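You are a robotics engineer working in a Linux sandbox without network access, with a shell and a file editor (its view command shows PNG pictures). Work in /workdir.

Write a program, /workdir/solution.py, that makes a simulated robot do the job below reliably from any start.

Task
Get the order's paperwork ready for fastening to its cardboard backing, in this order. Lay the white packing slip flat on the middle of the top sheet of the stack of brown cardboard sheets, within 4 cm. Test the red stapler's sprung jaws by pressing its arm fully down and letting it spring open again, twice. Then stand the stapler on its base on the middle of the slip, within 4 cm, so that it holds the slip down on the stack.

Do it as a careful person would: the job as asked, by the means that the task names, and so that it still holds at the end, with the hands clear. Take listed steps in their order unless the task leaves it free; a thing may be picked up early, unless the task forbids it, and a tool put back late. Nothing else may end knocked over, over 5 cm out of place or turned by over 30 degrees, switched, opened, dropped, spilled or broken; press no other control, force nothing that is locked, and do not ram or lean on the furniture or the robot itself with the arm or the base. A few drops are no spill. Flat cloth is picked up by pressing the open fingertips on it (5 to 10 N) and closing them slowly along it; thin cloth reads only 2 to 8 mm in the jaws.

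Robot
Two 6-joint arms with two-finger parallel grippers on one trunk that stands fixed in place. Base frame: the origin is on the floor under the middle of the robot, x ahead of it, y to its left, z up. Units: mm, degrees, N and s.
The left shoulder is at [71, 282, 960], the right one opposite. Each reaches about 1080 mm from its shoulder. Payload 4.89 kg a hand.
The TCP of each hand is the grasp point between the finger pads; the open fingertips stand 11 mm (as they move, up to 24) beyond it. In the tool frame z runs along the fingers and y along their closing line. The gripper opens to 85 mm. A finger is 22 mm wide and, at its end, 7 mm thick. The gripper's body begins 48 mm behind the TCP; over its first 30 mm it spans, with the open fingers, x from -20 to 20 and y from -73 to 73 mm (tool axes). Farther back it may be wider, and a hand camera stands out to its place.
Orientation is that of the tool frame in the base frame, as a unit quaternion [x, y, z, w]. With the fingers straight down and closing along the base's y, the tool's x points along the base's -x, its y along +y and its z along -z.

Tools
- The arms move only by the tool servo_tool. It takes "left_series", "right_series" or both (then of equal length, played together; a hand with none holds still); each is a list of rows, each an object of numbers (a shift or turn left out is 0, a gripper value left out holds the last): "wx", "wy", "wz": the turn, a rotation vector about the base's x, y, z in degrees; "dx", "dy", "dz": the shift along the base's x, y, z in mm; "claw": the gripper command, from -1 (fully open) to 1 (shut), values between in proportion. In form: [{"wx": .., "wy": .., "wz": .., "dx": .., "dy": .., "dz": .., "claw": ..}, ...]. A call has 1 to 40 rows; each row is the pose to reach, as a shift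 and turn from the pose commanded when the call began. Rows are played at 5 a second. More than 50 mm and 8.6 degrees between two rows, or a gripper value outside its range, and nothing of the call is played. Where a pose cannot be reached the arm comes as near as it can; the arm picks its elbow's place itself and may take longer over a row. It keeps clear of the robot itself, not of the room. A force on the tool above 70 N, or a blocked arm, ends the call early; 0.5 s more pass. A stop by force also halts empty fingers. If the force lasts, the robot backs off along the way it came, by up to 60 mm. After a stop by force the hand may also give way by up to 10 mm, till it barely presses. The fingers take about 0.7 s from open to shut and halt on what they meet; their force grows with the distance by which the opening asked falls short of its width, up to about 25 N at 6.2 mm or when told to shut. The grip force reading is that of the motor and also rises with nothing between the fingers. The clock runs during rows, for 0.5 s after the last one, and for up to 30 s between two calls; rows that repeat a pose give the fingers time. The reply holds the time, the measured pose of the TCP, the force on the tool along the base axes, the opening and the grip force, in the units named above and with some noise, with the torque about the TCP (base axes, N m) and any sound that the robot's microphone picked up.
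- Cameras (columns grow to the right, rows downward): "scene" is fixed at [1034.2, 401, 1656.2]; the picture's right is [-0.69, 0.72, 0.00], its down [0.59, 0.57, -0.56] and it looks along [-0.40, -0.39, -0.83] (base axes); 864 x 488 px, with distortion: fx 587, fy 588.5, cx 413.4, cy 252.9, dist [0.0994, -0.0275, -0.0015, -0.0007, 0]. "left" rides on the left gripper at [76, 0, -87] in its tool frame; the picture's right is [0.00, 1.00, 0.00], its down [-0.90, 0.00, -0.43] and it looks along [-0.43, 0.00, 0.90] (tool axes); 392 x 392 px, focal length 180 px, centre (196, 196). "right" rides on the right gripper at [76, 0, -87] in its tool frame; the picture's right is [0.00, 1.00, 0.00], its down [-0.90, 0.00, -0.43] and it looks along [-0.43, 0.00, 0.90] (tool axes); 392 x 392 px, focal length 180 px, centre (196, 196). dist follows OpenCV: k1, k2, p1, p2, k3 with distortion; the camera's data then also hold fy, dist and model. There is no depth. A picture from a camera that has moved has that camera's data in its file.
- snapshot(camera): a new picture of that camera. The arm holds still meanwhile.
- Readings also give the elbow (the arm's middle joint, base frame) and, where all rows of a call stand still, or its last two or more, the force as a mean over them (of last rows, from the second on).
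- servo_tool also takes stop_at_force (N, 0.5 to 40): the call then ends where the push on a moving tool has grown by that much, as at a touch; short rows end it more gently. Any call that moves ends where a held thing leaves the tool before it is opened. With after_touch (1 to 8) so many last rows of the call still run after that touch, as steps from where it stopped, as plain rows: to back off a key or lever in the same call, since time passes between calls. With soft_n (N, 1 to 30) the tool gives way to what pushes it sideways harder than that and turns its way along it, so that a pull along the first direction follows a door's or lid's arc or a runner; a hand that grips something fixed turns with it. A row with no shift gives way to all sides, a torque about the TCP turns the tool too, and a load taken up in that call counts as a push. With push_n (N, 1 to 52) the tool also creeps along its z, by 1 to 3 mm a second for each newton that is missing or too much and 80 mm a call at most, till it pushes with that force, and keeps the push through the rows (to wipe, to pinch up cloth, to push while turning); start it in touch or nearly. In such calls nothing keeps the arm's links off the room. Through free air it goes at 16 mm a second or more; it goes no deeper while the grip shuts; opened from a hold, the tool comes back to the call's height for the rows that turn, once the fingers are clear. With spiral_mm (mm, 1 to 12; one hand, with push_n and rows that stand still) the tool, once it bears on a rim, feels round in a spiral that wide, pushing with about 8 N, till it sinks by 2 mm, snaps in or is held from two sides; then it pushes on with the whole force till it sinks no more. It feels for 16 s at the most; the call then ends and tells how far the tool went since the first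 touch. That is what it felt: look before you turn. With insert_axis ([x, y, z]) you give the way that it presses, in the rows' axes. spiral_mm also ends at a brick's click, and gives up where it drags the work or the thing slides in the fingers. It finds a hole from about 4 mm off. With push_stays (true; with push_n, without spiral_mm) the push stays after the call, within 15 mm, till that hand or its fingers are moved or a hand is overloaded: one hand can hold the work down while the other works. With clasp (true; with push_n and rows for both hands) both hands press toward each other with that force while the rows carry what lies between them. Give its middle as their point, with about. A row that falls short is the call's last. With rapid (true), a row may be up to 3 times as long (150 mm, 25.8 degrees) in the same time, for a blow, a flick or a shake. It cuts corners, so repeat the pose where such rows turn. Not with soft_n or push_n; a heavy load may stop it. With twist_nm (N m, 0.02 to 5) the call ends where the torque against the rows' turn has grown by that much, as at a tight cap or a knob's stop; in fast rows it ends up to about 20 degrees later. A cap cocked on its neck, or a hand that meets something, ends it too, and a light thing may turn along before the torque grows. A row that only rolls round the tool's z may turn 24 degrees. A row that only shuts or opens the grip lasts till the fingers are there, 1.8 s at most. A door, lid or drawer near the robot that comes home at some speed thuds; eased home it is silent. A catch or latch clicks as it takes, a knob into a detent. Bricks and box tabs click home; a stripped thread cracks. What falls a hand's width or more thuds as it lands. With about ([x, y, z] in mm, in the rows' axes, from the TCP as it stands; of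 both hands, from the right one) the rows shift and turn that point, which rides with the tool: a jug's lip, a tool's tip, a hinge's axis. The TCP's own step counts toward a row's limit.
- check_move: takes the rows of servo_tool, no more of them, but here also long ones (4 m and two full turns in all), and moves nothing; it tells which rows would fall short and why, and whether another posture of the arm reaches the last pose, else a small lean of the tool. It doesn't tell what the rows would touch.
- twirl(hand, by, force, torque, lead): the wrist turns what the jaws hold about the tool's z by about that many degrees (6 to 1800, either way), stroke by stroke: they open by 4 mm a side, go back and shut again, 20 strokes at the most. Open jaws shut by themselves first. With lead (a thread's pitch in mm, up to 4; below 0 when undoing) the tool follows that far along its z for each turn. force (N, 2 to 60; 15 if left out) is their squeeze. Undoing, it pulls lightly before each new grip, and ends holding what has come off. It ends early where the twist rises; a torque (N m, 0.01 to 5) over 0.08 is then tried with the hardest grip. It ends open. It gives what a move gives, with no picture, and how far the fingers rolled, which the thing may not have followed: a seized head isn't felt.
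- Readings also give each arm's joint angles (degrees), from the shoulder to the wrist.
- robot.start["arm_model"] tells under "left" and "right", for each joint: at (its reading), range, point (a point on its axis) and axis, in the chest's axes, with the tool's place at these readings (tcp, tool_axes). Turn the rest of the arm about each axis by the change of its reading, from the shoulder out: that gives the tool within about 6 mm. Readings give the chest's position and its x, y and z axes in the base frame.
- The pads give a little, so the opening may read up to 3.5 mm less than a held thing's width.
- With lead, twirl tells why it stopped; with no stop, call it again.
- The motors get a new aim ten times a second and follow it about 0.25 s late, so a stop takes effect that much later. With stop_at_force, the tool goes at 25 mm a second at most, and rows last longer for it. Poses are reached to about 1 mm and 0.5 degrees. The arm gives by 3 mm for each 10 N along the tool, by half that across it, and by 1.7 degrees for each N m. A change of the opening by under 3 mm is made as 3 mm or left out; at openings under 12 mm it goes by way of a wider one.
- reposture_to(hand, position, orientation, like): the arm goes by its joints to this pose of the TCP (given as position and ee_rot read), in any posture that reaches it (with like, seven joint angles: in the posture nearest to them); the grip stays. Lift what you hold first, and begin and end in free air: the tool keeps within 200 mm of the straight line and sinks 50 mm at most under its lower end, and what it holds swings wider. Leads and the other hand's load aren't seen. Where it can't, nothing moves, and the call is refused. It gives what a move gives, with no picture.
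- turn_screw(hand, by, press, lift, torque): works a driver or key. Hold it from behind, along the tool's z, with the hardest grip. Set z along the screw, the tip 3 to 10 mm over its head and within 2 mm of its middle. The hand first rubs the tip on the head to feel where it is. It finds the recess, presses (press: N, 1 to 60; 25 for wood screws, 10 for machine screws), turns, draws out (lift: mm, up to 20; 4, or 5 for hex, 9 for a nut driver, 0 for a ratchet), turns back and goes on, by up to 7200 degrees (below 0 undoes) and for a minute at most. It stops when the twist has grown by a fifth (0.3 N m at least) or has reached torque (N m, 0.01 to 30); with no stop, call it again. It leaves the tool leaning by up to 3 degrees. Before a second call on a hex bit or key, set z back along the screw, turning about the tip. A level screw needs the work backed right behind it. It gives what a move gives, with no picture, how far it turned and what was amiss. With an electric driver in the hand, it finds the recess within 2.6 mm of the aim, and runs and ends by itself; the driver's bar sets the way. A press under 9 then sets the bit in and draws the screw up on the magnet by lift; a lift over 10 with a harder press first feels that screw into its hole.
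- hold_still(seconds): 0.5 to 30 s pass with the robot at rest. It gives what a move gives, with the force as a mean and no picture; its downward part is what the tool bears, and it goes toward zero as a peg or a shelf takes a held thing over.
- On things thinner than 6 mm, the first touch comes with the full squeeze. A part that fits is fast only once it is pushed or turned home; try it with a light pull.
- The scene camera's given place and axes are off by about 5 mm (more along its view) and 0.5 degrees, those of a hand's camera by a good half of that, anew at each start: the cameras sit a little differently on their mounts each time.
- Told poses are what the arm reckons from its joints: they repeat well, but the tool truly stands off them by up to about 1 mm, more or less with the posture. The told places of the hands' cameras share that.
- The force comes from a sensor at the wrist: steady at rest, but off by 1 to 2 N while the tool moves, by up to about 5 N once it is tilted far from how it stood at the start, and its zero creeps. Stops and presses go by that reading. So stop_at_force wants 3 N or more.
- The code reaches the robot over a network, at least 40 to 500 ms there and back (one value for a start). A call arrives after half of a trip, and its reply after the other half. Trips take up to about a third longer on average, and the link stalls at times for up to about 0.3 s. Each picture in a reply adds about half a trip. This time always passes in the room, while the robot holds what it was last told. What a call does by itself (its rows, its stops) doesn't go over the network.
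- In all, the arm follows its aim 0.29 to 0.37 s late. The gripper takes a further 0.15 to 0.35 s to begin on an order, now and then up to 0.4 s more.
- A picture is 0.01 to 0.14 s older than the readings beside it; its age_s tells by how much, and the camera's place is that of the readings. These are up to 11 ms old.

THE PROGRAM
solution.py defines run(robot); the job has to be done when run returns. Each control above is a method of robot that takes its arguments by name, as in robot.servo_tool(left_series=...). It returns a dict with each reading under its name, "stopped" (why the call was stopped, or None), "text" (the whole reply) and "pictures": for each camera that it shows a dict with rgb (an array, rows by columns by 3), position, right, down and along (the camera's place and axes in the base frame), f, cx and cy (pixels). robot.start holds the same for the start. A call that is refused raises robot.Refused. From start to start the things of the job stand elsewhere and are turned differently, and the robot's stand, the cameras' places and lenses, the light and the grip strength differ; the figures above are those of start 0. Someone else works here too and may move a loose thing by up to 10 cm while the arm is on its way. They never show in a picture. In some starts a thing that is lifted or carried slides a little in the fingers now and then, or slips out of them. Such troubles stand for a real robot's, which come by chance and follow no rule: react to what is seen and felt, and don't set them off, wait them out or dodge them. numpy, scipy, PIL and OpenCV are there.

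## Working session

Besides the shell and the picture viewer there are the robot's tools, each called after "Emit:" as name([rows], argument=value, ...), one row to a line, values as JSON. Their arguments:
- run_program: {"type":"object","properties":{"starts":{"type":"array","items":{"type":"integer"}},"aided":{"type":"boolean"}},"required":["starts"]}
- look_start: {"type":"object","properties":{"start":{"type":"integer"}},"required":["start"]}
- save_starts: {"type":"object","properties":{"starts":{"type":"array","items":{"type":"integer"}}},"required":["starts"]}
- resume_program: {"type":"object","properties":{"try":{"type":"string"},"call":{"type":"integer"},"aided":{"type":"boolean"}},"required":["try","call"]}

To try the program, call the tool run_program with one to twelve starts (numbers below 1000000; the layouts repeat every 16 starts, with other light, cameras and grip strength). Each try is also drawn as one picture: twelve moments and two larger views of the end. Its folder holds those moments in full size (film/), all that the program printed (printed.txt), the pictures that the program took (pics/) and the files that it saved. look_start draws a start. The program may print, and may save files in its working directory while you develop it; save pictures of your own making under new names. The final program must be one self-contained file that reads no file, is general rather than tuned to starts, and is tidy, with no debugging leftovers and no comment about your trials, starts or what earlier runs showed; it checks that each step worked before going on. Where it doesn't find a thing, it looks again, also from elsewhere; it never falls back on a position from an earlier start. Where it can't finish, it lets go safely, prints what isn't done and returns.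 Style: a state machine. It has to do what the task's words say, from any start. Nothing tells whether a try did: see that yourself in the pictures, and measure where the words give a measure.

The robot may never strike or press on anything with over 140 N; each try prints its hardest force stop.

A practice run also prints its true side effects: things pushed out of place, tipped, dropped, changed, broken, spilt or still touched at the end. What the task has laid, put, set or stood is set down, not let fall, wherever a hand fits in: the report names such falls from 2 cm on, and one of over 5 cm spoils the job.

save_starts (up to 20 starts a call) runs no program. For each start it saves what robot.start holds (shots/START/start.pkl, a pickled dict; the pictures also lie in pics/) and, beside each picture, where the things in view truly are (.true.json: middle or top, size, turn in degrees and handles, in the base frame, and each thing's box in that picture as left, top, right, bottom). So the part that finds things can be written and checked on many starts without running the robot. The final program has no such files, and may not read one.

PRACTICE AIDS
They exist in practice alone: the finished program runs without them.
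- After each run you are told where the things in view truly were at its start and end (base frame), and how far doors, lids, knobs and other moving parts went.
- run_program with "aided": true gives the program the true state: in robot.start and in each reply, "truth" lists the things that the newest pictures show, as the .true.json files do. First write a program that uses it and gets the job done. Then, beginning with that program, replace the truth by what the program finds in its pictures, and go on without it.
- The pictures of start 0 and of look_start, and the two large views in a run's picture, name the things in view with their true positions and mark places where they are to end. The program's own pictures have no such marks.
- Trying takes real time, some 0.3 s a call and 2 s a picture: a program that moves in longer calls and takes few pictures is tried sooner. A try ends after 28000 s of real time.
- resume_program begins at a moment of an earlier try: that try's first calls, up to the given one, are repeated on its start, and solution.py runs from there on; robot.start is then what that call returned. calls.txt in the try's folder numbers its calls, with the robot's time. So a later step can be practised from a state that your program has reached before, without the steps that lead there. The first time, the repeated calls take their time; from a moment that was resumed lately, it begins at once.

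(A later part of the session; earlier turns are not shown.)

View /workdir/pics/m0.png

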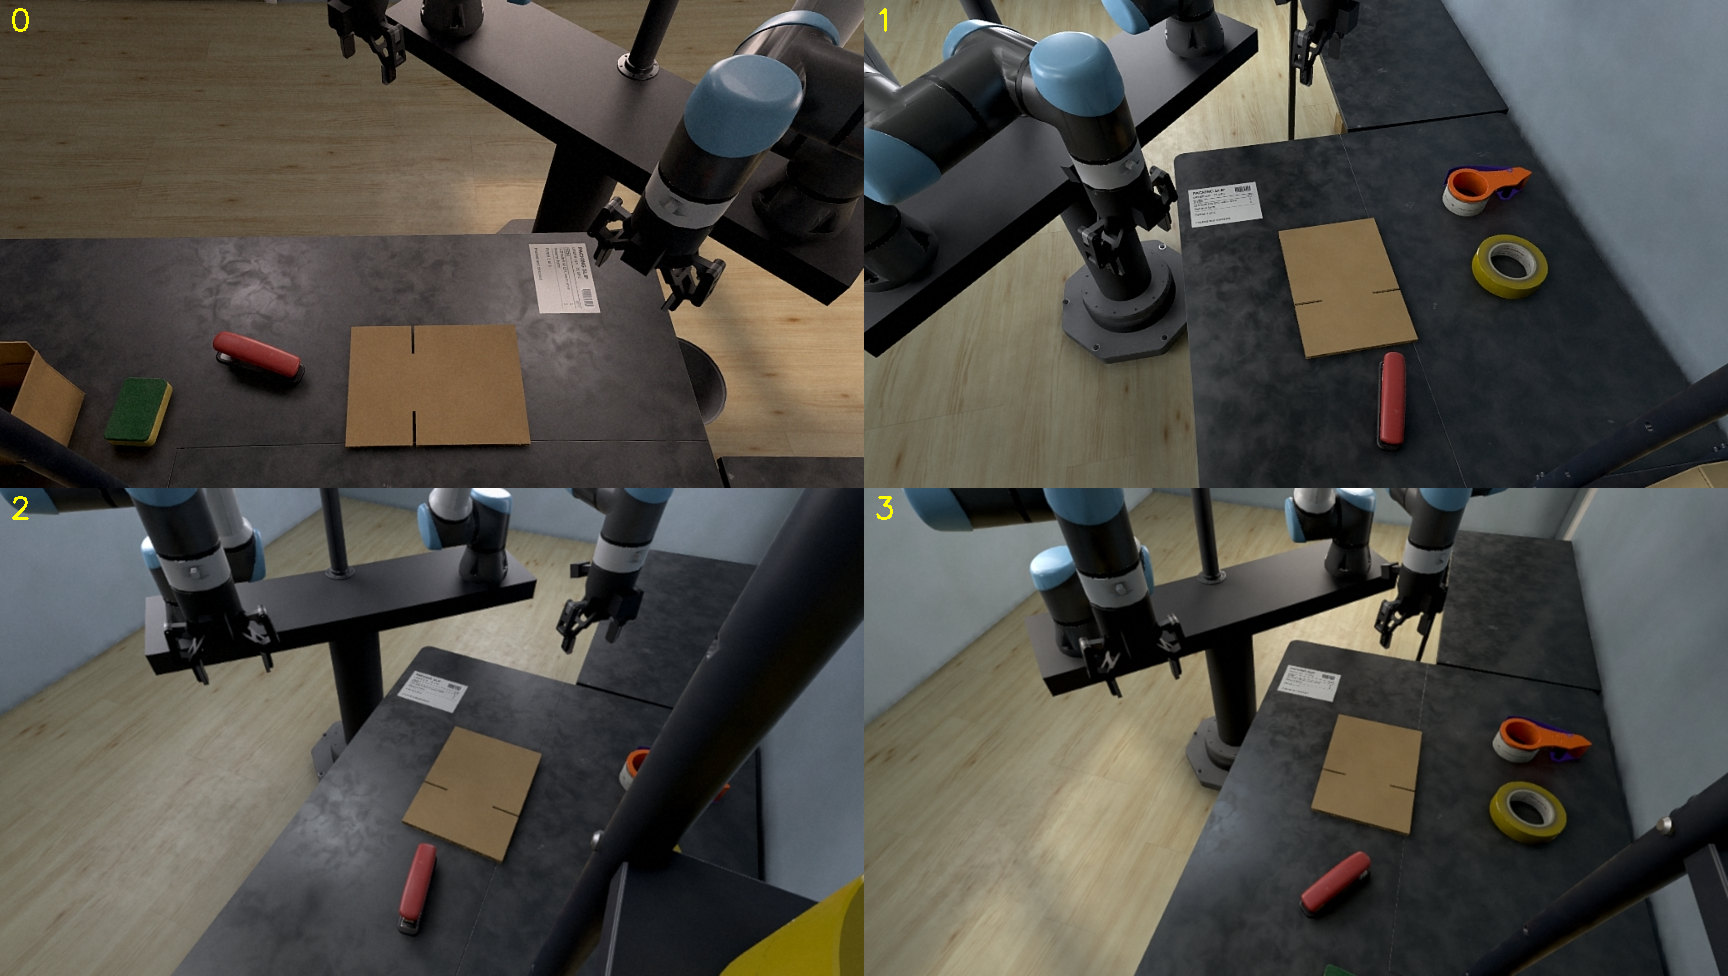

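View /workdir/pics/m1.png

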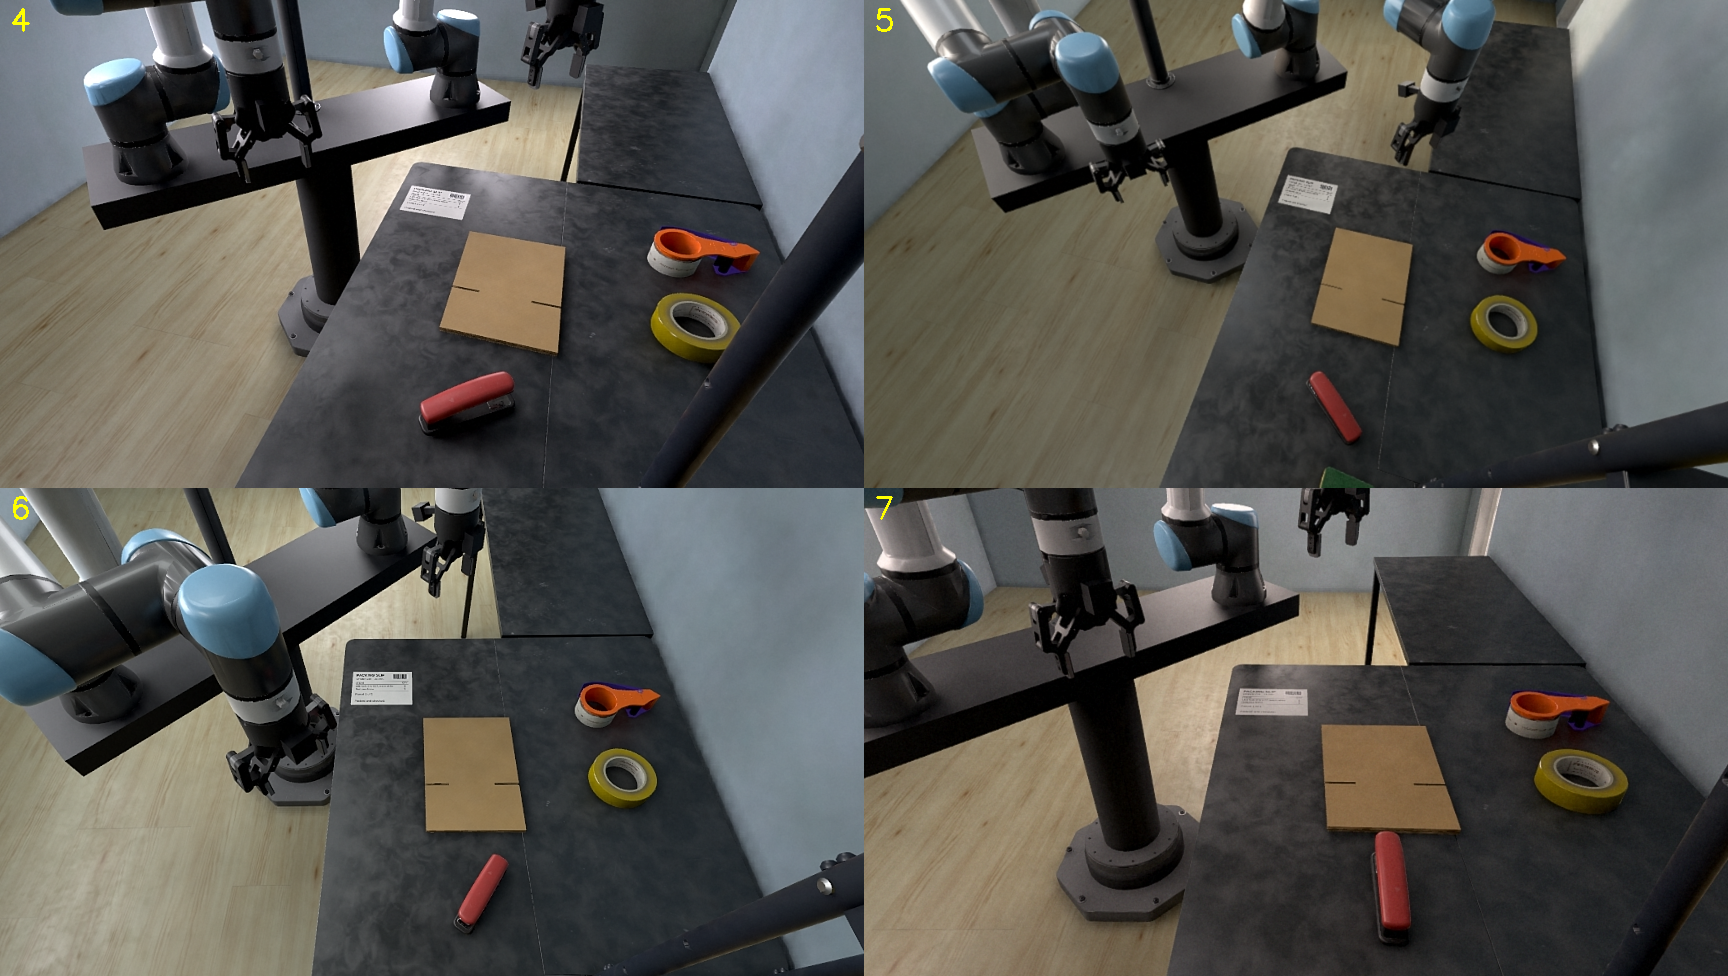

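View /workdir/pics/m2.png

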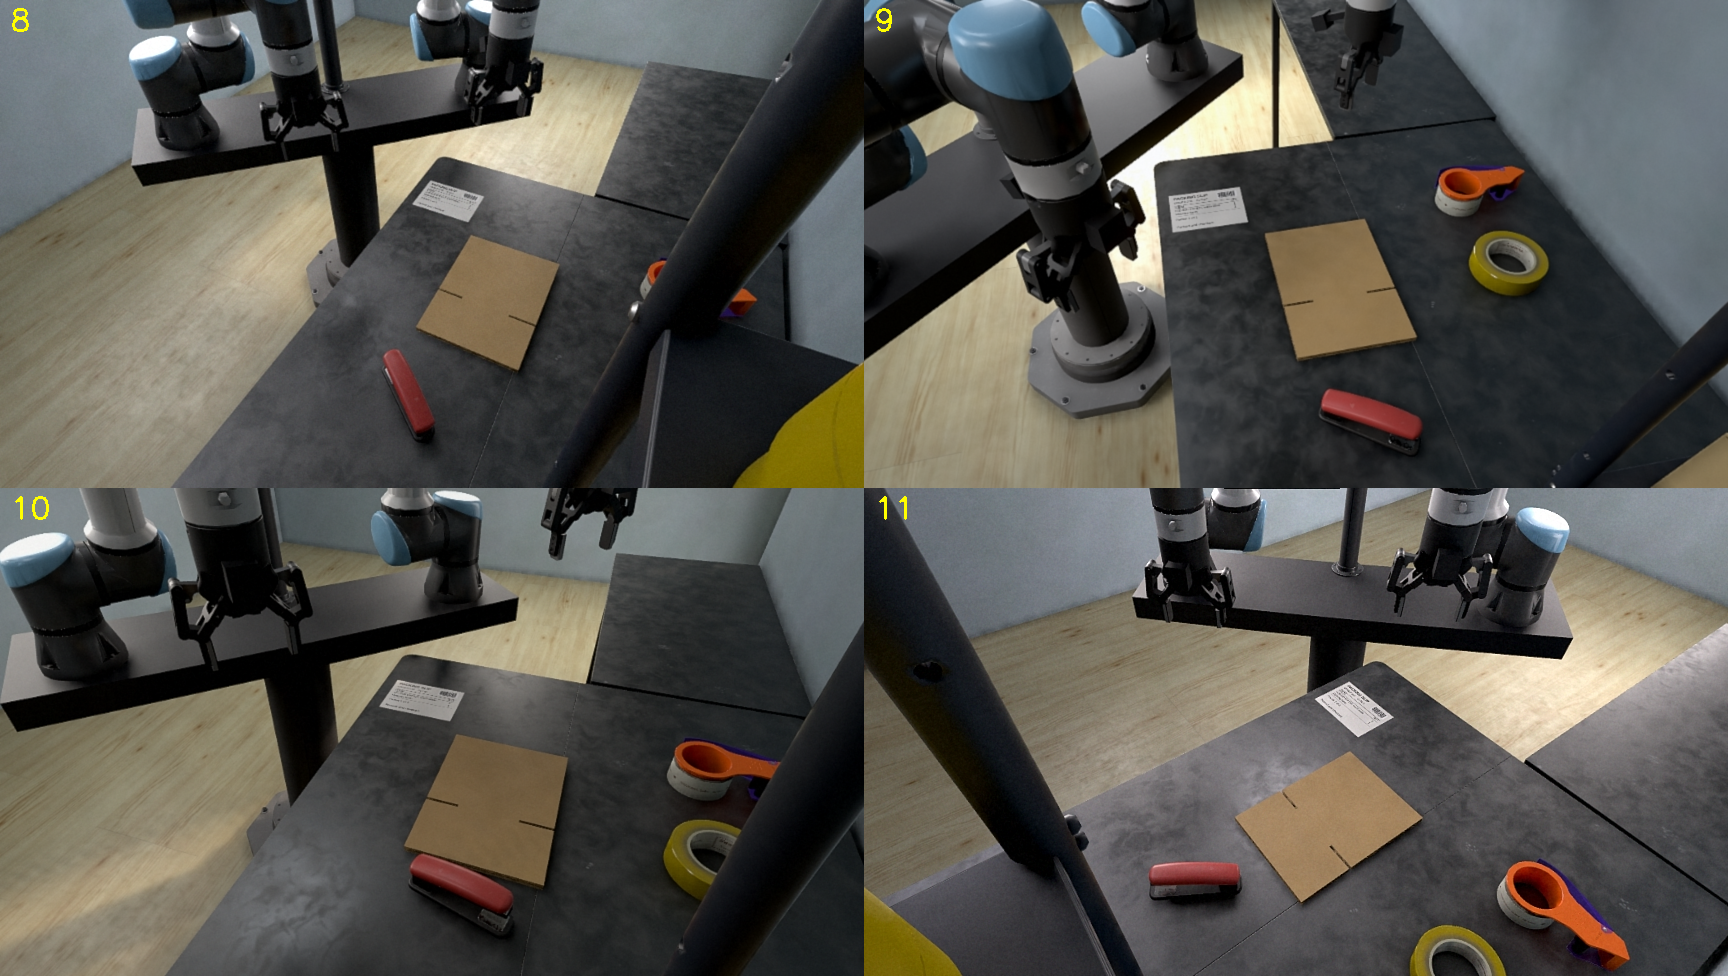

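View /workdir/pics/m3.png

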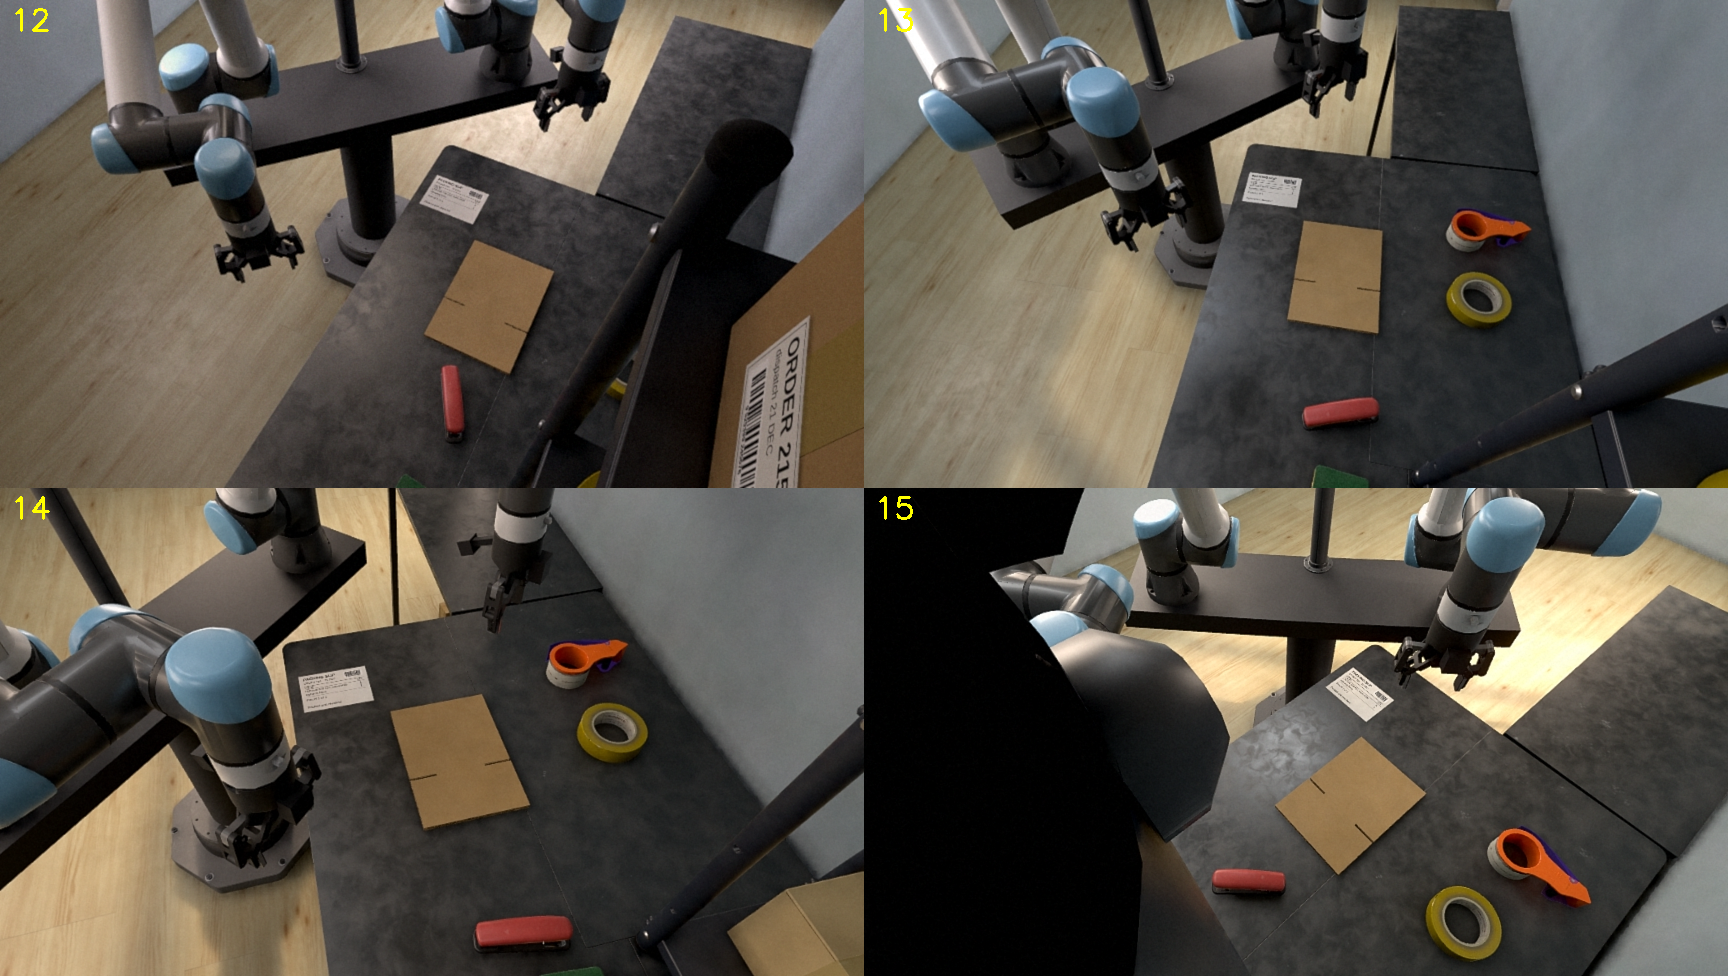

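```bash
mkdir -p /workdir/dev && cd /workdir && cat > dev/util.py <<'EOF'
import pickle, json, numpy as np, cv2
def load(s): return pickle.load(open(f'/workdir/shots/{s}/start.pkl','rb'))
def truth(s):
    T={}
    for c in ['scene','left','right']:
        for o in json.load(open(f'/workdir/shots/{s}/pics/000_{c}.true.json'))['things']:
            if o['name']=='cardboard sheet' and o['centre'][2]<755: continue
            T[o['name']]=o
    return T
def project(p,P):
    d=np.asarray(P,float)-np.asarray(p['position'])
    z=d@np.asarray(p['along']); x=d@np.asarray(p['right'])/z; y=d@np.asarray(p['down'])/z
    if p.get('dist') is not None:
        k1,k2,p1,p2,k3=p['dist']; r2=x*x+y*y; g=1+k1*r2+k2*r2**2+k3*r2**3
        x,y=x*g+2*p1*x*y+p2*(r2+2*x*x), y*g+p1*(r2+2*y*y)+2*p2*x*y
        z=np.where(r2>1.5,-1,z)
    return np.stack([p['cx']+p['f']*x,p['cy']+p.get('fy',p['f'])*y],-1),z
def top(p,z,x0,x1,y0,y1,res):
    X,Y=np.meshgrid(np.arange(x0,x1,res),np.arange(y1,y0,-res))
    uv,d=project(p,np.stack([X,Y,np.full_like(X,z)],-1))
    uv[d<=0]=-9
    return cv2.remap(p['rgb'],uv[...,0].astype('f'),uv[...,1].astype('f'),cv2.INTER_LINEAR)
def loadpic(path):
    p=json.load(open(path.replace('.png','.json')))
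    p={k:(np.array(v) if isinstance(v,list) else v) for k,v in p.items()}
    p['rgb']=cv2.imread(path)[:,:,::-1].copy()
    return p
EOF
python3 -c "
import sys; sys.path.insert(0,'dev')
from util import *
ims=[]
for s in [14,13]:
    d=load(s)
    row=[]
    for c in ['scene','left','right']:
        im=top(d['pictures'][c],750.,100.,1300,-500,700,2.)[:,:,::-1].copy()
        for x in range(200,1300,200):
            cv2.line(im,((x-100)//2,0),((x-100)//2,600),(0,90,0),1); cv2.putText(im,str(x),((x-100)//2,595),0,.4,(0,255,255))
        for y in range(-400,700,200):
            cv2.line(im,(0,(700-y)//2),(600,(700-y)//2),(0,90,0),1); cv2.putText(im,str(y),(0,(700-y)//2),0,.4,(0,255,255))
        row.append(im)
    ims.append(np.hstack(row))
cv2.imwrite('pics/top.png',np.vstack(ims))
"
```

```text
(no output)
```

View /workdir/pics/top.png

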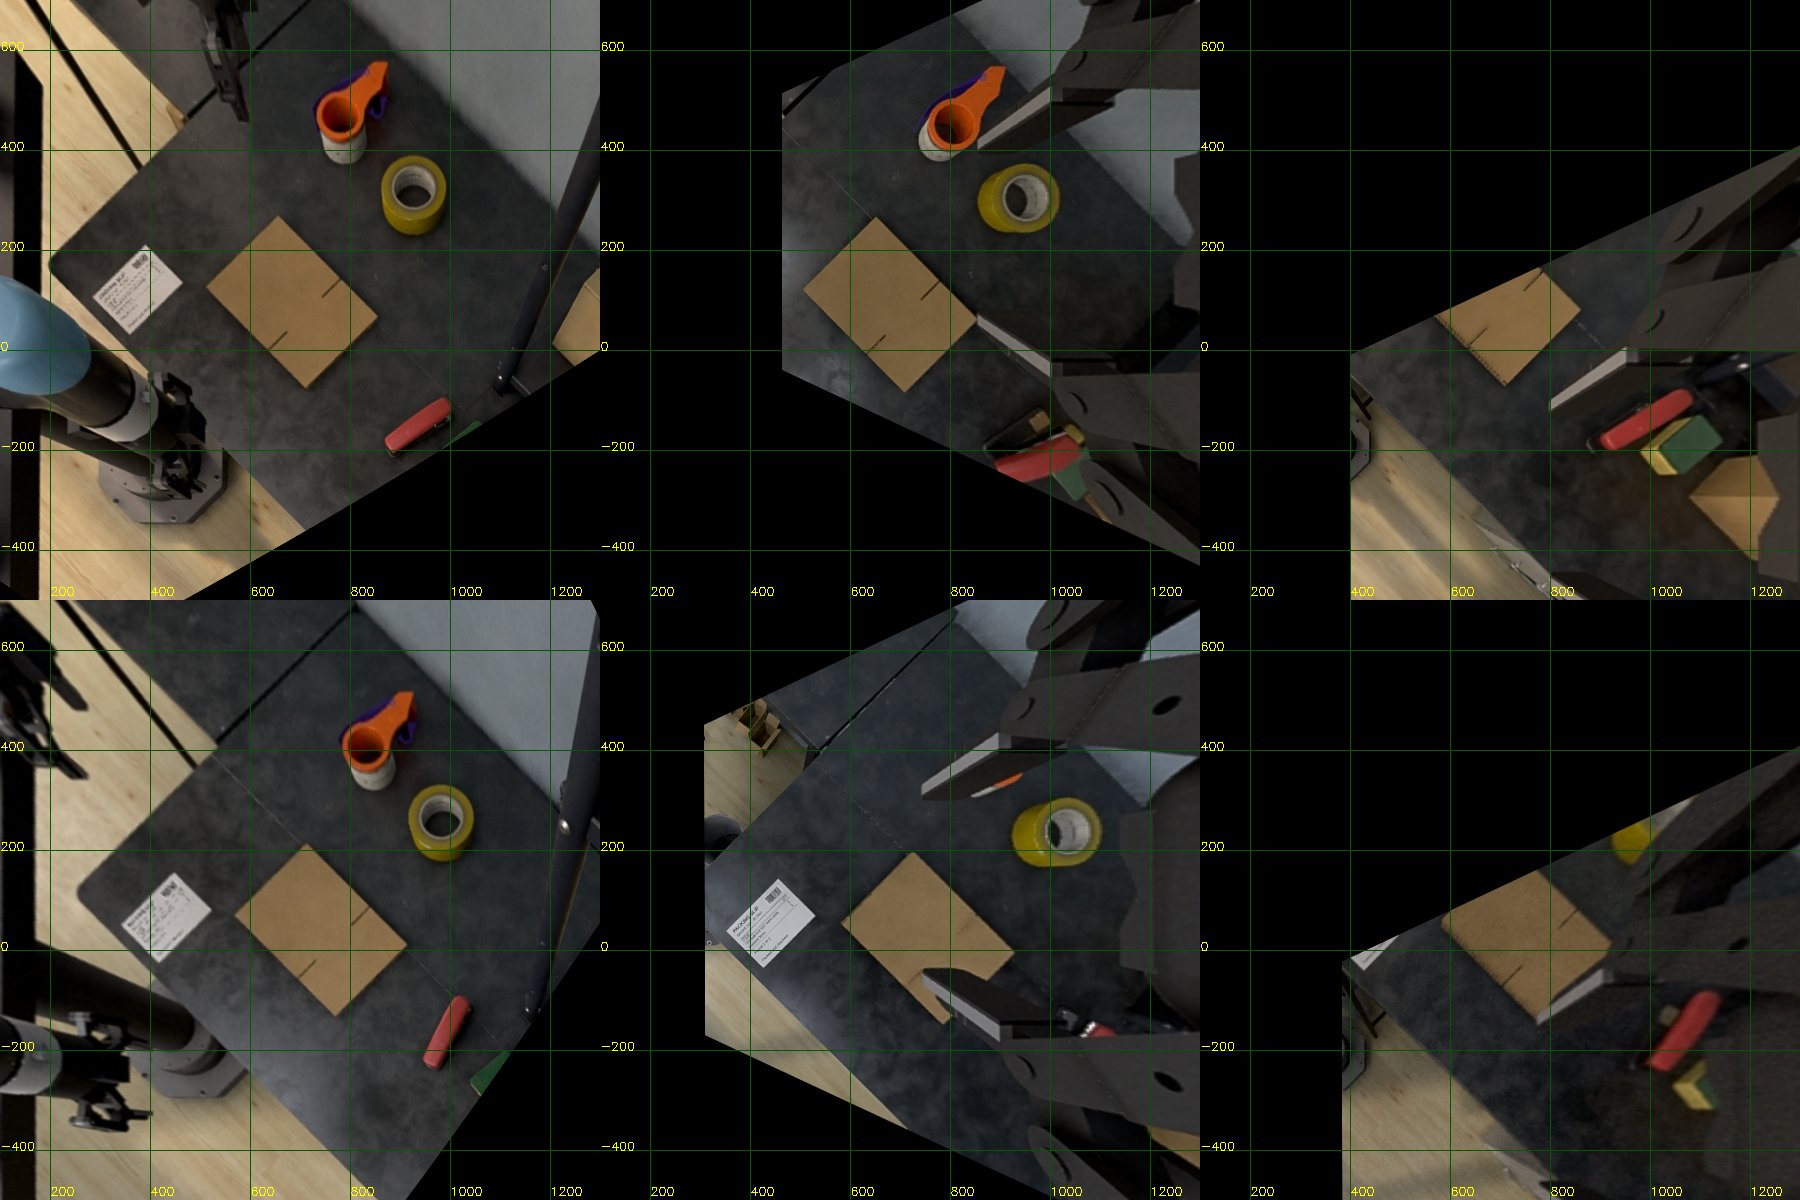

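```bash
cd /workdir && cat > dev/kin.py <<'EOF'
import numpy as np
from scipy.spatial.transform import Rotation as Rot
class Arm:
    def __init__(s,start,hand):
        m=start['arm_model'][hand]; C=np.array(start['chest axes']).T; o=np.array(start['chest position'])
        s.idx=[i for i,a in enumerate(m['axis']) if np.linalg.norm(a)>.5]
        s.at=np.array(m['at'])[s.idx]; s.range=np.array(m['range'])[s.idx]
        s.pt=np.array(m['point'])[s.idx]@C.T+o; s.ax=np.array(m['axis'])[s.idx]@C.T
        s.ax/=np.linalg.norm(s.ax,axis=1)[:,None]
        s.tcp=C@np.array(m['tcp'])+o; s.R=Rot.from_matrix(C@np.array(m['tool_axes']).T).as_matrix()
    def fk(s,q):
        R=np.eye(3); t=np.zeros(3); P=[];A=[]
        Rs=Rot.from_rotvec(s.ax*np.radians(q-s.at)[:,None]).as_matrix()
        for r,p,a in zip(Rs,s.pt,s.ax):
            P.append(R@p+t);A.append(R@a)
            t=t+R@(p-r@p); R=R@r
        return R@s.tcp+t,R@s.R,np.array(P),np.array(A)
    def ik(s,p,R,q,n=60):
        q=np.array(q,float)
        for _ in range(n):
            pp,RR,P,A=s.fk(q)
            e=np.r_[p-pp,300*Rot.from_matrix(R@RR.T).as_rotvec()]
            if np.linalg.norm(e)<.3: break
            J=np.vstack([np.cross(A,pp-P).T,300*A.T])
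            dq=np.degrees(J.T@np.linalg.solve(J@J.T+25*np.eye(6),e))
            q=np.clip(q+dq*min(1,15/max(abs(dq).max(),1e-9)),s.range[:,0],s.range[:,1])
        return q,np.linalg.norm(e)
def frame(z,y):
    z=np.array(z,float);z/=np.linalg.norm(z); y=np.array(y,float); y-=z*(y@z); y/=np.linalg.norm(y)
    return np.stack([np.cross(y,z),y,z],1)
EOF
cat > dev/t1.py <<'EOF'
import sys; sys.path.insert(0,'/workdir/dev')
from util import *; from kin import *
np.set_printoptions(precision=0,suppress=True,linewidth=200)
for s in [14,0,5,1]:
    d=load(s); T=truth(s); c=np.array(T['packing slip']['centre']); k=np.array(T['cardboard sheet']['centre'])
    u=np.array([.707,.707,0])
    for hand in ['left','right']:
        a=Arm(d,hand)
        for al in [20,45]:
          for sg in [1,-1]:
            out=[]
            g=c-u*135
            q=a.at
            z=u*np.cos(np.radians(al))-np.array([0,0,np.sin(np.radians(al))])
            R=frame(z,[0,0,sg])
            R0=a.R; rv=Rot.from_matrix(R@R0.T).as_rotvec()
            for t in np.linspace(0,1,12):
                q,e=a.ik(a.tcp+(g-a.tcp)*t,Rot.from_rotvec(rv*t).as_matrix()@R0,q)
            P=a.fk(q)[2]
            q2,e2=a.ik(k-u*70,R,q)
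            print(s,hand,al,sg,q,round(e),'j4',P[3],'j5',P[4],'j6',P[5],'|',q2,round(e2))
EOF
python3 dev/t1.py
```

```text
14 left 20 1 [ 71.  45. 109. 104. 148.  54.] 0 j4 [210. -26. 909.] j5 [ 90. -68. 909.] j6 [178. -63. 799.] | [ 41.  61.  90. 163. 160. -12.] 0
14 left 20 -1 [ 71.  45. 109. 104. 148. 175.] 311 j4 [210. -26. 909.] j5 [ 90. -68. 909.] j6 [178. -63. 799.] | [ 41.  61.  90. 163. 160. 168.] 0
14 left 45 1 [ 65.  35. 121. 137. 132.  27.] 0 j4 [226.  50. 953.] j5 [111.  -4. 953.] j6 [201. -39. 850.] | [ 36.  50.  95. 154. 134. -13.] 0
14 left 45 -1 [ 65.  35. 121. 137. 132. 175.] 167 j4 [226.  50. 953.] j5 [111.  -4. 953.] j6 [202. -39. 851.] | [ 36.  50.  95. 154. 134. 167.] 0
14 right 20 1 [ 53.  72. 134. 273.  97.  93.] 26 j4 [ 192. -234.  739.] j5 [  91. -157.  739.] j6 [180. -61. 790.] | [ 22.  66. 104. 238.  68.  82.] 0
14 right 20 -1 [ 53.  72. 134. 273.  97. -87.] 25 j4 [ 192. -234.  739.] j5 [  90. -157.  739.] j6 [180. -60. 790.] | [ 22.  66. 104. 238.  68. -98.] 0
14 right 45 1 [ 52.  50. 142. 237.  95.  95.] 0 j4 [ 207. -224.  851.] j5 [ 107. -145.  851.] j6 [202. -40. 851.] | [ 24.  52. 107. 201.  75.  75.] 0
14 right 45 -1 [ 52.  50. 142. 237.  95. -85.] 0 j4 [ 207. -224.  851.] j5 [ 107. -145.  851.] j6 [201. -39. 851.] | [  24.   52.  107.  201.   75. -105.] 0
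0 left 20 1 [ 60.  43. 122. 130. 155.  38.] 0 j4 [251.  76. 891.] j5 [141.  12. 891.] j6 [248.   8. 799.] | [ 32.  65.  87. 184. 156. -34.] 0
0 left 20 -1 [ 60.  43. 122. 130. 155. 175.] 225 j4 [251.  76. 891.] j5 [141.  13. 891.] j6 [248.   8. 799.] | [ 32.  65.  87. 184. 156. 146.] 0
0 left 45 1 [ 53.  34. 130. 156. 134.  11.] 0 j4 [264. 137. 935.] j5 [162.  61. 935.] j6 [272.  32. 850.] | [ 27.  52.  93. 162. 132. -24.] 0
0 left 45 -1 [ 53.  34. 130. 156. 134. 175.] 86 j4 [264. 137. 935.] j5 [162.  61. 935.] j6 [272.  32. 850.] | [ 27.  52.  93. 162. 132. 156.] 0
0 right 20 1 [ 51.  67. 123. 260.  95.  92.] 0 j4 [ 259. -165.  739.] j5 [160. -85. 739.] j6 [248.   8. 799.] | [ 26.  70.  86. 225.  72.  83.] 0
0 right 20 -1 [ 51.  67. 123. 260.  95. -88.] 0 j4 [ 259. -165.  739.] j5 [160. -85. 739.] j6 [248.   8. 799.] | [ 26.  70.  86. 225.  72. -97.] 0
0 right 45 1 [ 50.  48. 128. 222.  94.  94.] 0 j4 [ 273. -154.  851.] j5 [176. -73. 851.] j6 [272.  32. 850.] | [ 27.  58.  88. 189.  78.  77.] 0
0 right 45 -1 [ 50.  48. 128. 222.  94. -86.] 0 j4 [ 273. -154.  851.] j5 [176. -73. 851.] j6 [272.  32. 850.] | [  27.   58.   88.  189.   78. -103.] 0
5 left 20 1 [ 53.  47. 119. 145. 159.  22.] 0 j4 [298.  93. 869.] j5 [196.  16. 869.] j6 [319.   8. 799.] | [ 29.  71.  75. 182. 155. -40.] 0
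5 left 20 -1 [ 53.  47. 119. 145. 159. 175.] 143 j4 [298.  93. 868.] j5 [196.  17. 868.] j6 [319.   8. 799.] | [ 29.  70.  75. 182. 155. 140.] 0
5 left 45 1 [ 46.  38. 125. 161. 135.   2.] 0 j4 [316. 142. 924.] j5 [224.  54. 924.] j6 [343.  32. 850.] | [ 25.  57.  81. 158. 132. -27.] 0
5 left 45 -1 [ 46.  38. 125. 161. 135. 175.] 36 j4 [316. 142. 924.] j5 [224.  54. 924.] j6 [343.  32. 850.] | [ 25.  57.  81. 158. 132. 153.] 0
5 right 20 1 [ 43.  67. 119. 255.  88.  89.] 0 j4 [ 314. -175.  739.] j5 [228. -82. 739.] j6 [319.   8. 799.] | [ 23.  74.  74. 216.  69.  82.] 0
5 right 20 -1 [ 43.  67. 119. 255.  88. -91.] 0 j4 [ 314. -175.  739.] j5 [228. -82. 739.] j6 [319.   8. 799.] | [ 23.  74.  74. 216.  69. -98.] 0
5 right 45 1 [ 43.  49. 123. 217.  89.  89.] 0 j4 [ 328. -159.  850.] j5 [241. -67. 850.] j6 [342.  32. 850.] | [ 25.  63.  76. 182.  76.  75.] 0
5 right 45 -1 [ 43.  49. 123. 217.  89. -91.] 0 j4 [ 328. -159.  851.] j5 [241. -67. 851.] j6 [343.  32. 850.] | [  25.   63.   76.  182.   76. -105.] 0
1 left 20 1 [ 67.  51.  96. 101. 151.  49.] 0 j4 [270. -84. 904.] j5 [ 154. -135.  904.] j6 [ 248. -133.  799.] | [ 41.  69.  69. 147. 160. -10.] 0
1 left 20 -1 [ 67.  51.  96. 101. 151. 175.] 284 j4 [270. -84. 904.] j5 [ 154. -135.  904.] j6 [ 248. -133.  799.] | [ 41.  69.  69. 147. 160. 170.] 0
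1 left 45 1 [ 62.  41. 106. 132. 133.  23.] 0 j4 [287. -14. 949.] j5 [176. -75. 949.] j6 [ 271. -109.  851.] | [ 37.  59.  73. 140. 134. -11.] 0
1 left 45 -1 [ 62.  41. 106. 132. 133. 175.] 146 j4 [287. -14. 949.] j5 [176. -75. 949.] j6 [ 272. -110.  850.] | [ 37.  59.  73. 140. 134. 169.] 0
1 right 20 1 [ 29.  79. 141. 273.  75.  84.] 106 j4 [ 204. -332.  740.] j5 [ 143. -221.  740.] j6 [ 250. -132.  764.] | [ 12.  66. 100. 233.  59.  77.] 0
1 right 20 -1 [ 29.  78. 141. 273.  75. -96.] 106 j4 [ 204. -332.  741.] j5 [ 143. -221.  741.] j6 [ 250. -132.  764.] | [  12.   66.  100.  233.   59. -103.] 0
1 right 45 1 [ 32.  52. 147. 244.  81.  81.] 0 j4 [ 229. -305.  851.] j5 [ 161. -198.  851.] j6 [ 272. -109.  850.] | [ 15.  52. 103. 197.  69.  68.] 0
1 right 45 -1 [ 32.  52. 147. 244.  81. -99.] 0 j4 [ 229. -305.  851.] j5 [ 161. -198.  851.] j6 [ 272. -109.  851.] | [  15.   52.  103.  197.   69. -112.] 0
```

```bash
cd /workdir && cat > dev/base.py <<'EOF'
import numpy as np, cv2, pickle
from scipy.spatial.transform import Rotation as Rot
np.set_printoptions(precision=1,suppress=True,linewidth=200)
UP=np.array([0,0,1.])
def frame(z,y):
    z=np.array(z,float);z/=np.linalg.norm(z); y=np.array(y,float); y-=z*(y@z); y/=np.linalg.norm(y)
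    return np.stack([np.cross(y,z),y,z],1)
def claw(mm): return float(np.clip(1-2*mm/85,-1,1))
class B:
    def __init__(s,robot): s.r=robot; s.last=robot.start; s.n=0
    def pose(s,h): return np.array(s.last[h+'_position'],float),Rot.from_quat(s.last[h+'_ee_rot']).as_matrix()
    def rows(s,h,p,R,op=None,step=45,astep=8,hold=0):
        p0,R0=s.pose(h)
        if R is None: R=R0
        d=np.array(p)-p0; w=np.degrees(Rot.from_matrix(R@R0.T).as_rotvec())
        n=int(max(1,np.ceil(np.linalg.norm(d)/step),np.ceil(np.linalg.norm(w)/astep)))
        out=[]
        for i in list(range(1,n+1))+[n]*hold:
            r=dict(zip(['dx','dy','dz','wx','wy','wz'],map(float,np.r_[d,w]*i/n)))
            if op is not None: r['claw']=claw(op)
            out.append(r)
        return out
    def show(s,h,tag=''):
        l=s.last
        print(tag,'t',l['time'],np.array(l[h+'_position']),'F',np.array(l[h+'_ft_force']),'M',l[h+'_moment'],'op',l[h+'_opening'],l[h+'_finger_force'],'q',np.array(l[h+'_joint angles']),l['stopped'],list(l.get('pictures',{})))
    def move(s,h,p,R=None,op=None,step=45,astep=8,hold=0,tag='',**k):
        s.last=s.r.servo_tool(**{h+'_series':s.rows(h,p,R,op,step,astep,hold)},**k); s.show(h,tag); return s.last
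    def rel(s,h,d,**k): return s.move(h,s.pose(h)[0]+np.array(d),**k)
    def snap(s,*cams):
        for c in cams: r=s.r.snapshot(camera=c)
        return r
def thing(rep,name):
    c=[t for t in (rep['truth']['things'] if isinstance(rep['truth'],dict) else rep['truth']) if t['name']==name]
    return max(c,key=lambda t:t['centre'][2]) if c else None
EOF
cat > dev/e1.py <<'EOF'
def run(robot):
    b=B(robot); h='left'
    c=np.array(thing(robot.start,'packing slip')['centre']); u=np.array([.7071,.7071,0]); v=np.array([-.7071,.7071,0])
    R=frame(-UP,v)
    b.move(h,c+u*30+UP*150,R,op=50)
    print(b.last['text'])
    b.snap('left')
    b.move(h,c+u*30+UP*40,R)
    b.move(h,c+u*30+UP*10,R,step=2,stop_at_force=3,tag='touch')
    print(b.last['text'])
    b.last=robot.hold_still(seconds=0.5); b.show(h,'still')
    b.rel(h,-u*70,step=7,push_n=4,tag='drag')
    print(b.last['text'])
    b.rel(h,UP*100,tag='up')
    r=b.snap('scene','left'); print(thing(r,'packing slip'))
    al=np.radians(35)
    z=u*np.cos(al)-UP*np.sin(al); R=frame(z,UP)
    g=c-u*(74+70)
    print(robot.check_move(left_series=b.rows(h,g-z*70+UP*20,R))['text'])
    b.move(h,g-z*70+UP*20,R,op=60)
    b.snap('scene','left')
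EOF
cat dev/base.py dev/e1.py > solution.py
```

```text
(no output)
```

Emit:
run_program(starts=[0], aided=true)

```text
start 0: the program ran to its end; ended at 15 s after 13 calls; force stops 0; side effects: none; picture: runs/002_start0/film.png
truly, at the start (base frame, mm): packing slip middle [438.0, 198.0, 750.0], turned 45.0 degrees; cardboard sheet middle [750.0, 170.0, 757.0], turned -45.0 degrees; stapler arm middle [924.0, -60.0, 791.0], turned to -0.0 degrees (shut 0.0, open 9.0); stapler middle [925.0, -61.0, 766.0], turned 116.0 degrees; cardboard sheet middle [750.0, 170.0, 752.0], turned -45.0 degrees; spent tape roll middle [851.0, 496.0, 769.0], turned 22.0 degrees
truly, at the end (base frame, mm): packing slip middle [447.0, 130.0, 750.0], turned 45.0 degrees; cardboard sheet middle [750.0, 170.0, 757.0], turned -45.0 degrees; stapler arm middle [924.0, -60.0, 791.0], turned to -0.0 degrees (shut 0.0, open 9.0); stapler middle [925.0, -61.0, 766.0], turned 116.0 degrees
truly, parts that move: stapler arm turns from 0 (shut) to 9 (open) degrees: -0 at the start, -0 to -0 on the way, -0 at the end
t hand): the force on the tool changed by as much as was asked; the commanded pose now lies on the row's line, as far along as the tool got []
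time: 6.3
left_position: [459.8, 218.9, 770.9]
left_ee_rot: [-0.382, 0.924, -0.003, 0.0]
left_ft_force: [-0.1, -0.7, 0.8]
left_moment: [0.12, -0.07, 0.03]
left_opening: 50.5
left_finger_force: 0.1
left_joint angles: [9.1, 19.8, 0.0, 132.6, 152.5, 89.8, 54.2]
left_elbow: [200.8, 390.0, 1360.0]
right_position: [524.1, -199.2, 1049.6]
right_ee_rot: [0.0, 1.0, 0.0, 0.0]
right_ft_force: [0.0, -0.7, 1.1]
right_moment: [0.11, -0.01, -0.02]
right_opening: 85.1
right_finger_force: 0.1
right_joint angles: [10.3, 2.1, 0.0, 101.7, 103.7, 90.0, 10.3]
right_elbow: [73.9, -410.1, 1385.0]
left joints allow a turn about the tool's z of: [230.0, -120.0]
chest position: [-0.1, -0.0, 960.1]
chest axes: [[1.0, 0.0, 0.0], [0.0, 1.0, 0.0], [0.0, 0.0, 1.0]]
stopped in row 12 (left hand): the force on the tool changed by as much as was asked; the commanded pose now lies on the row's line, as far along as the tool got
still t 7.3 [459.8 218.9 771. ] F [-0.5 -0.5  0.1] M [0.09, -0.07, 0.03] op 50.5 0.1 q [  9.1  19.8   0.  132.6 152.5  89.8  54.2] None []
drag t 10.0 [410.  170.  770.9] F [1.4 1.1 3.1] M [0.08, 0.01, -0.01] op 50.5 1.1 q [ 17.3  18.3   0.  135.3 153.8  89.9  62.3] None []
time: 10.0
left_position: [410.0, 170.0, 770.9]
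left_ee_rot: [-0.382, 0.924, -0.002, 0.001]
left_ft_force: [1.4, 1.1, 3.1]
left_moment: [0.08, 0.01, -0.01]
left_opening: 50.5
left_finger_force: 1.1
left_joint angles: [17.3, 18.3, 0.0, 135.3, 153.8, 89.9, 62.3]
left_elbow: [185.0, 373.9, 1364.1]
right_position: [524.1, -199.2, 1049.5]
right_ee_rot: [0.0, 1.0, 0.0, 0.0]
right_ft_force: [0.1, -0.6, 1.2]
right_moment: [0.09, 0.01, -0.02]
right_opening: 85.1
right_finger_force: 0.0
right_joint angles: [10.3, 2.1, 0.0, 101.7, 103.7, 90.0, 10.3]
right_elbow: [73.9, -410.1, 1385.0]
left joints allow a turn about the tool's z of: [230.0, -110.0]
chest position: [-0.1, -0.0, 960.1]
chest axes: [[1.0, 0.0, 0.0], [0.0, 1.0, 0.0], [0.0, 0.0, 1.0]]
up t 11.3 [409.6 169.6 869.3] F [-0.7  0.1 -1. ] M [0.03, -0.1, 0.0] op 50.5 0.1 q [ 17.3   3.6   0.  130.6 134.4  89.8  62.3] None []
{'name': 'packing slip', 'centre': [447.0, 130.0, 750.0], 'size': [148.0, 105.0, 0.0], 'yaw': 45.0, 'tilt': 0, 'foot_top_z': [750.0, 750.0]}
every row is in reach
 t 15.0 [295.6  55.8 810.2] F [ 4.8 -1.3  0.7] M [0.12, 0.44, 0.5] op 60.4 0.1 q [ 64.3  29.5   0.  120.4 124.4 141.   31.6] None []
```

View /workdir/runs/002_start0/film.png

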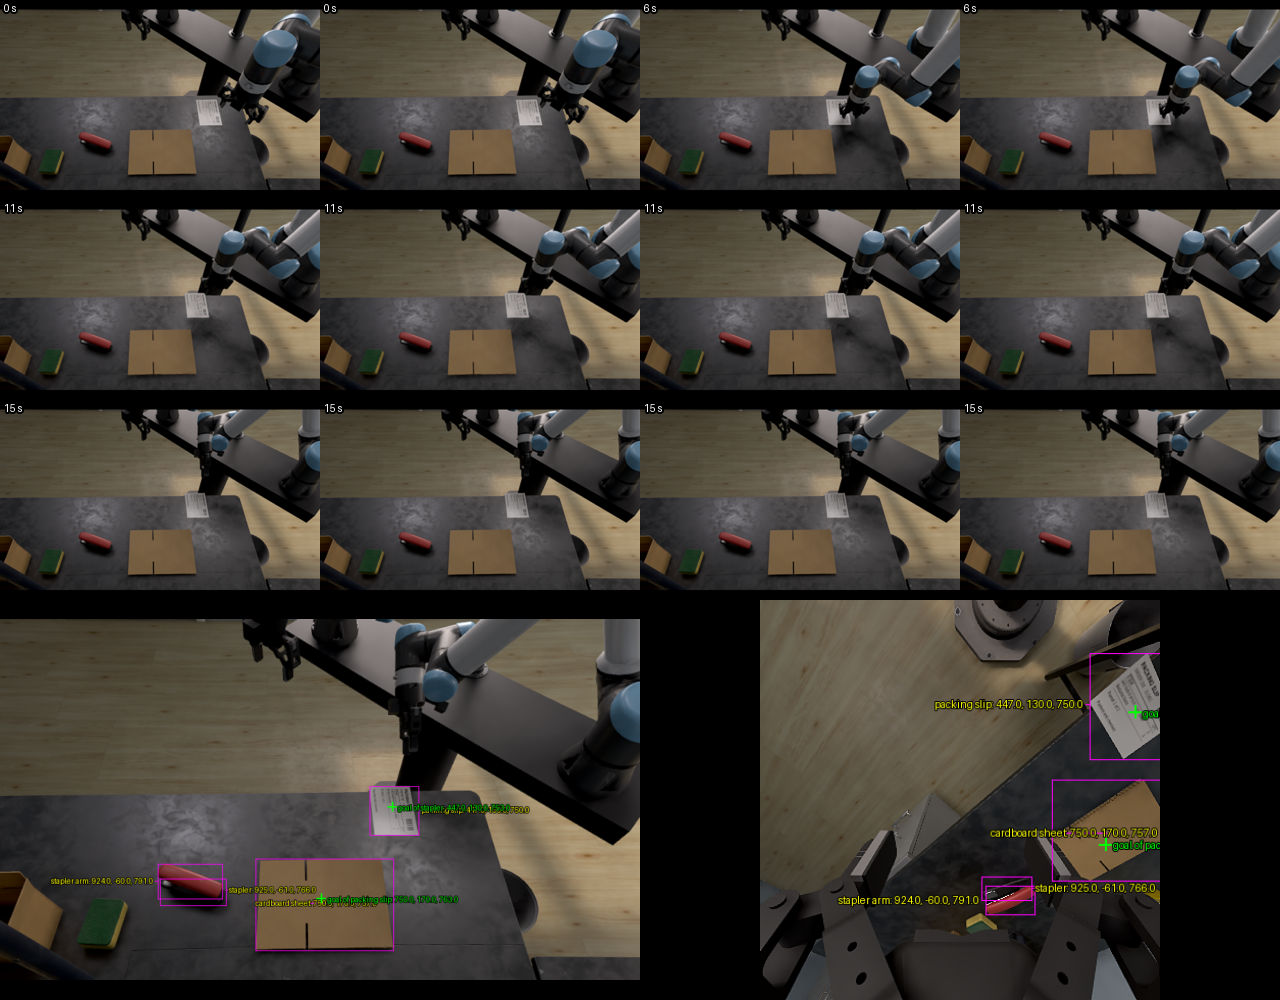

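```bash
cd /workdir/runs/002_start0; ls . pics film; cat calls.txt; grep -v '^\(left\|right\|chest\)' printed.txt | cut -c1-250 | head -30
```

```text
.:
calls.txt
film
film.png
pics
printed.txt
solution.py

film:
00_0s.png
01_0s.png
02_6s.png
03_6s.png
04_11s.png
05_11s.png
06_11s.png
07_11s.png
08_15s.png
09_15s.png
10_15s.png
11_15s.png

pics:
000_left.json
000_left.png
000_right.json
000_right.png
000_scene.json
000_scene.png
002_left.json
002_left.png
010_scene.json
010_scene.png
011_left.json
011_left.png
014_scene.json
014_scene.png
015_left.json
015_left.png
1 1.9 s servo_tool
2 2.0 s snapshot
3 3.3 s servo_tool
4 6.3 s servo_tool
5 7.3 s hold_still
6 10.0 s servo_tool
7 11.3 s servo_tool
8 11.4 s snapshot
9 11.6 s snapshot
10 11.7 s check_move
11 15.0 s servo_tool
12 15.0 s snapshot
13 15.2 s snapshot
 t 1.9 [459.  218.9 900.3] F [0.  0.3 0. ] M [-0.02, -0.01, 0.04] op 50.5 0.2 q [  9.4   2.5   0.  125.7 128.2  90.2  54.5] None []
time: 1.9
 t 3.3 [459.1 219.7 789.8] F [ 0.  -0.5 -0.1] M [0.09, -0.03, 0.04] op 50.5 0.0 q [  9.   16.8   0.  132.1 149.   89.8  54.1] None []
touch t 6.3 [459.8 218.9 770.9] F [-0.1 -0.7  0.8] M [0.12, -0.07, 0.03] op 50.5 0.1 q [  9.1  19.8   0.  132.6 152.5  89.8  54.2] stopped in row 12 (left hand): the force on the tool changed by as much as was asked; the commanded pose now lies on th
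time: 6.3
stopped in row 12 (left hand): the force on the tool changed by as much as was asked; the commanded pose now lies on the row's line, as far along as the tool got
still t 7.3 [459.8 218.9 771. ] F [-0.5 -0.5  0.1] M [0.09, -0.07, 0.03] op 50.5 0.1 q [  9.1  19.8   0.  132.6 152.5  89.8  54.2] None []
drag t 10.0 [410.  170.  770.9] F [1.4 1.1 3.1] M [0.08, 0.01, -0.01] op 50.5 1.1 q [ 17.3  18.3   0.  135.3 153.8  89.9  62.3] None []
time: 10.0
up t 11.3 [409.6 169.6 869.3] F [-0.7  0.1 -1. ] M [0.03, -0.1, 0.0] op 50.5 0.1 q [ 17.3   3.6   0.  130.6 134.4  89.8  62.3] None []
{'name': 'packing slip', 'centre': [447.0, 130.0, 750.0], 'size': [148.0, 105.0, 0.0], 'yaw': 45.0, 'tilt': 0, 'foot_top_z': [750.0, 750.0]}
every row is in reach
 t 15.0 [295.6  55.8 810.2] F [ 4.8 -1.3  0.7] M [0.12, 0.44, 0.5] op 60.4 0.1 q [ 64.3  29.5   0.  120.4 124.4 141.   31.6] None []
```

```bash
cd /workdir && cat > dev/mont.py <<'EOF'
import sys,cv2,numpy as np,glob,os
out=sys.argv[1]; H=int(sys.argv[2]); W=int(sys.argv[3]); fs=[f for a in sys.argv[4:] for f in sorted(glob.glob(a))]
rows=[[]];w=0
for f in fs:
    im=cv2.imread(f); im=cv2.resize(im,(int(im.shape[1]*H/im.shape[0]),H),interpolation=cv2.INTER_AREA if H<im.shape[0] else cv2.INTER_CUBIC)
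    cv2.putText(im,f.split('/')[-3][:14]+'/'+os.path.basename(f)[:-4] if f.count('/')>1 else f,(3,12),0,.4,(0,255,255))
    if w+im.shape[1]>W: rows.append([]);w=0
    rows[-1].append(im);w+=im.shape[1]
rows=[np.hstack(r) for r in rows if r]; W=max(r.shape[1] for r in rows)
cv2.imwrite(out,np.vstack([np.pad(r,((0,0),(0,W-r.shape[1]),(0,0))) for r in rows]))
EOF
python3 dev/mont.py pics/a.png 392 1200 'runs/002_start0/pics/0*[1-9]_left.png'
```

```text
(no output)
```

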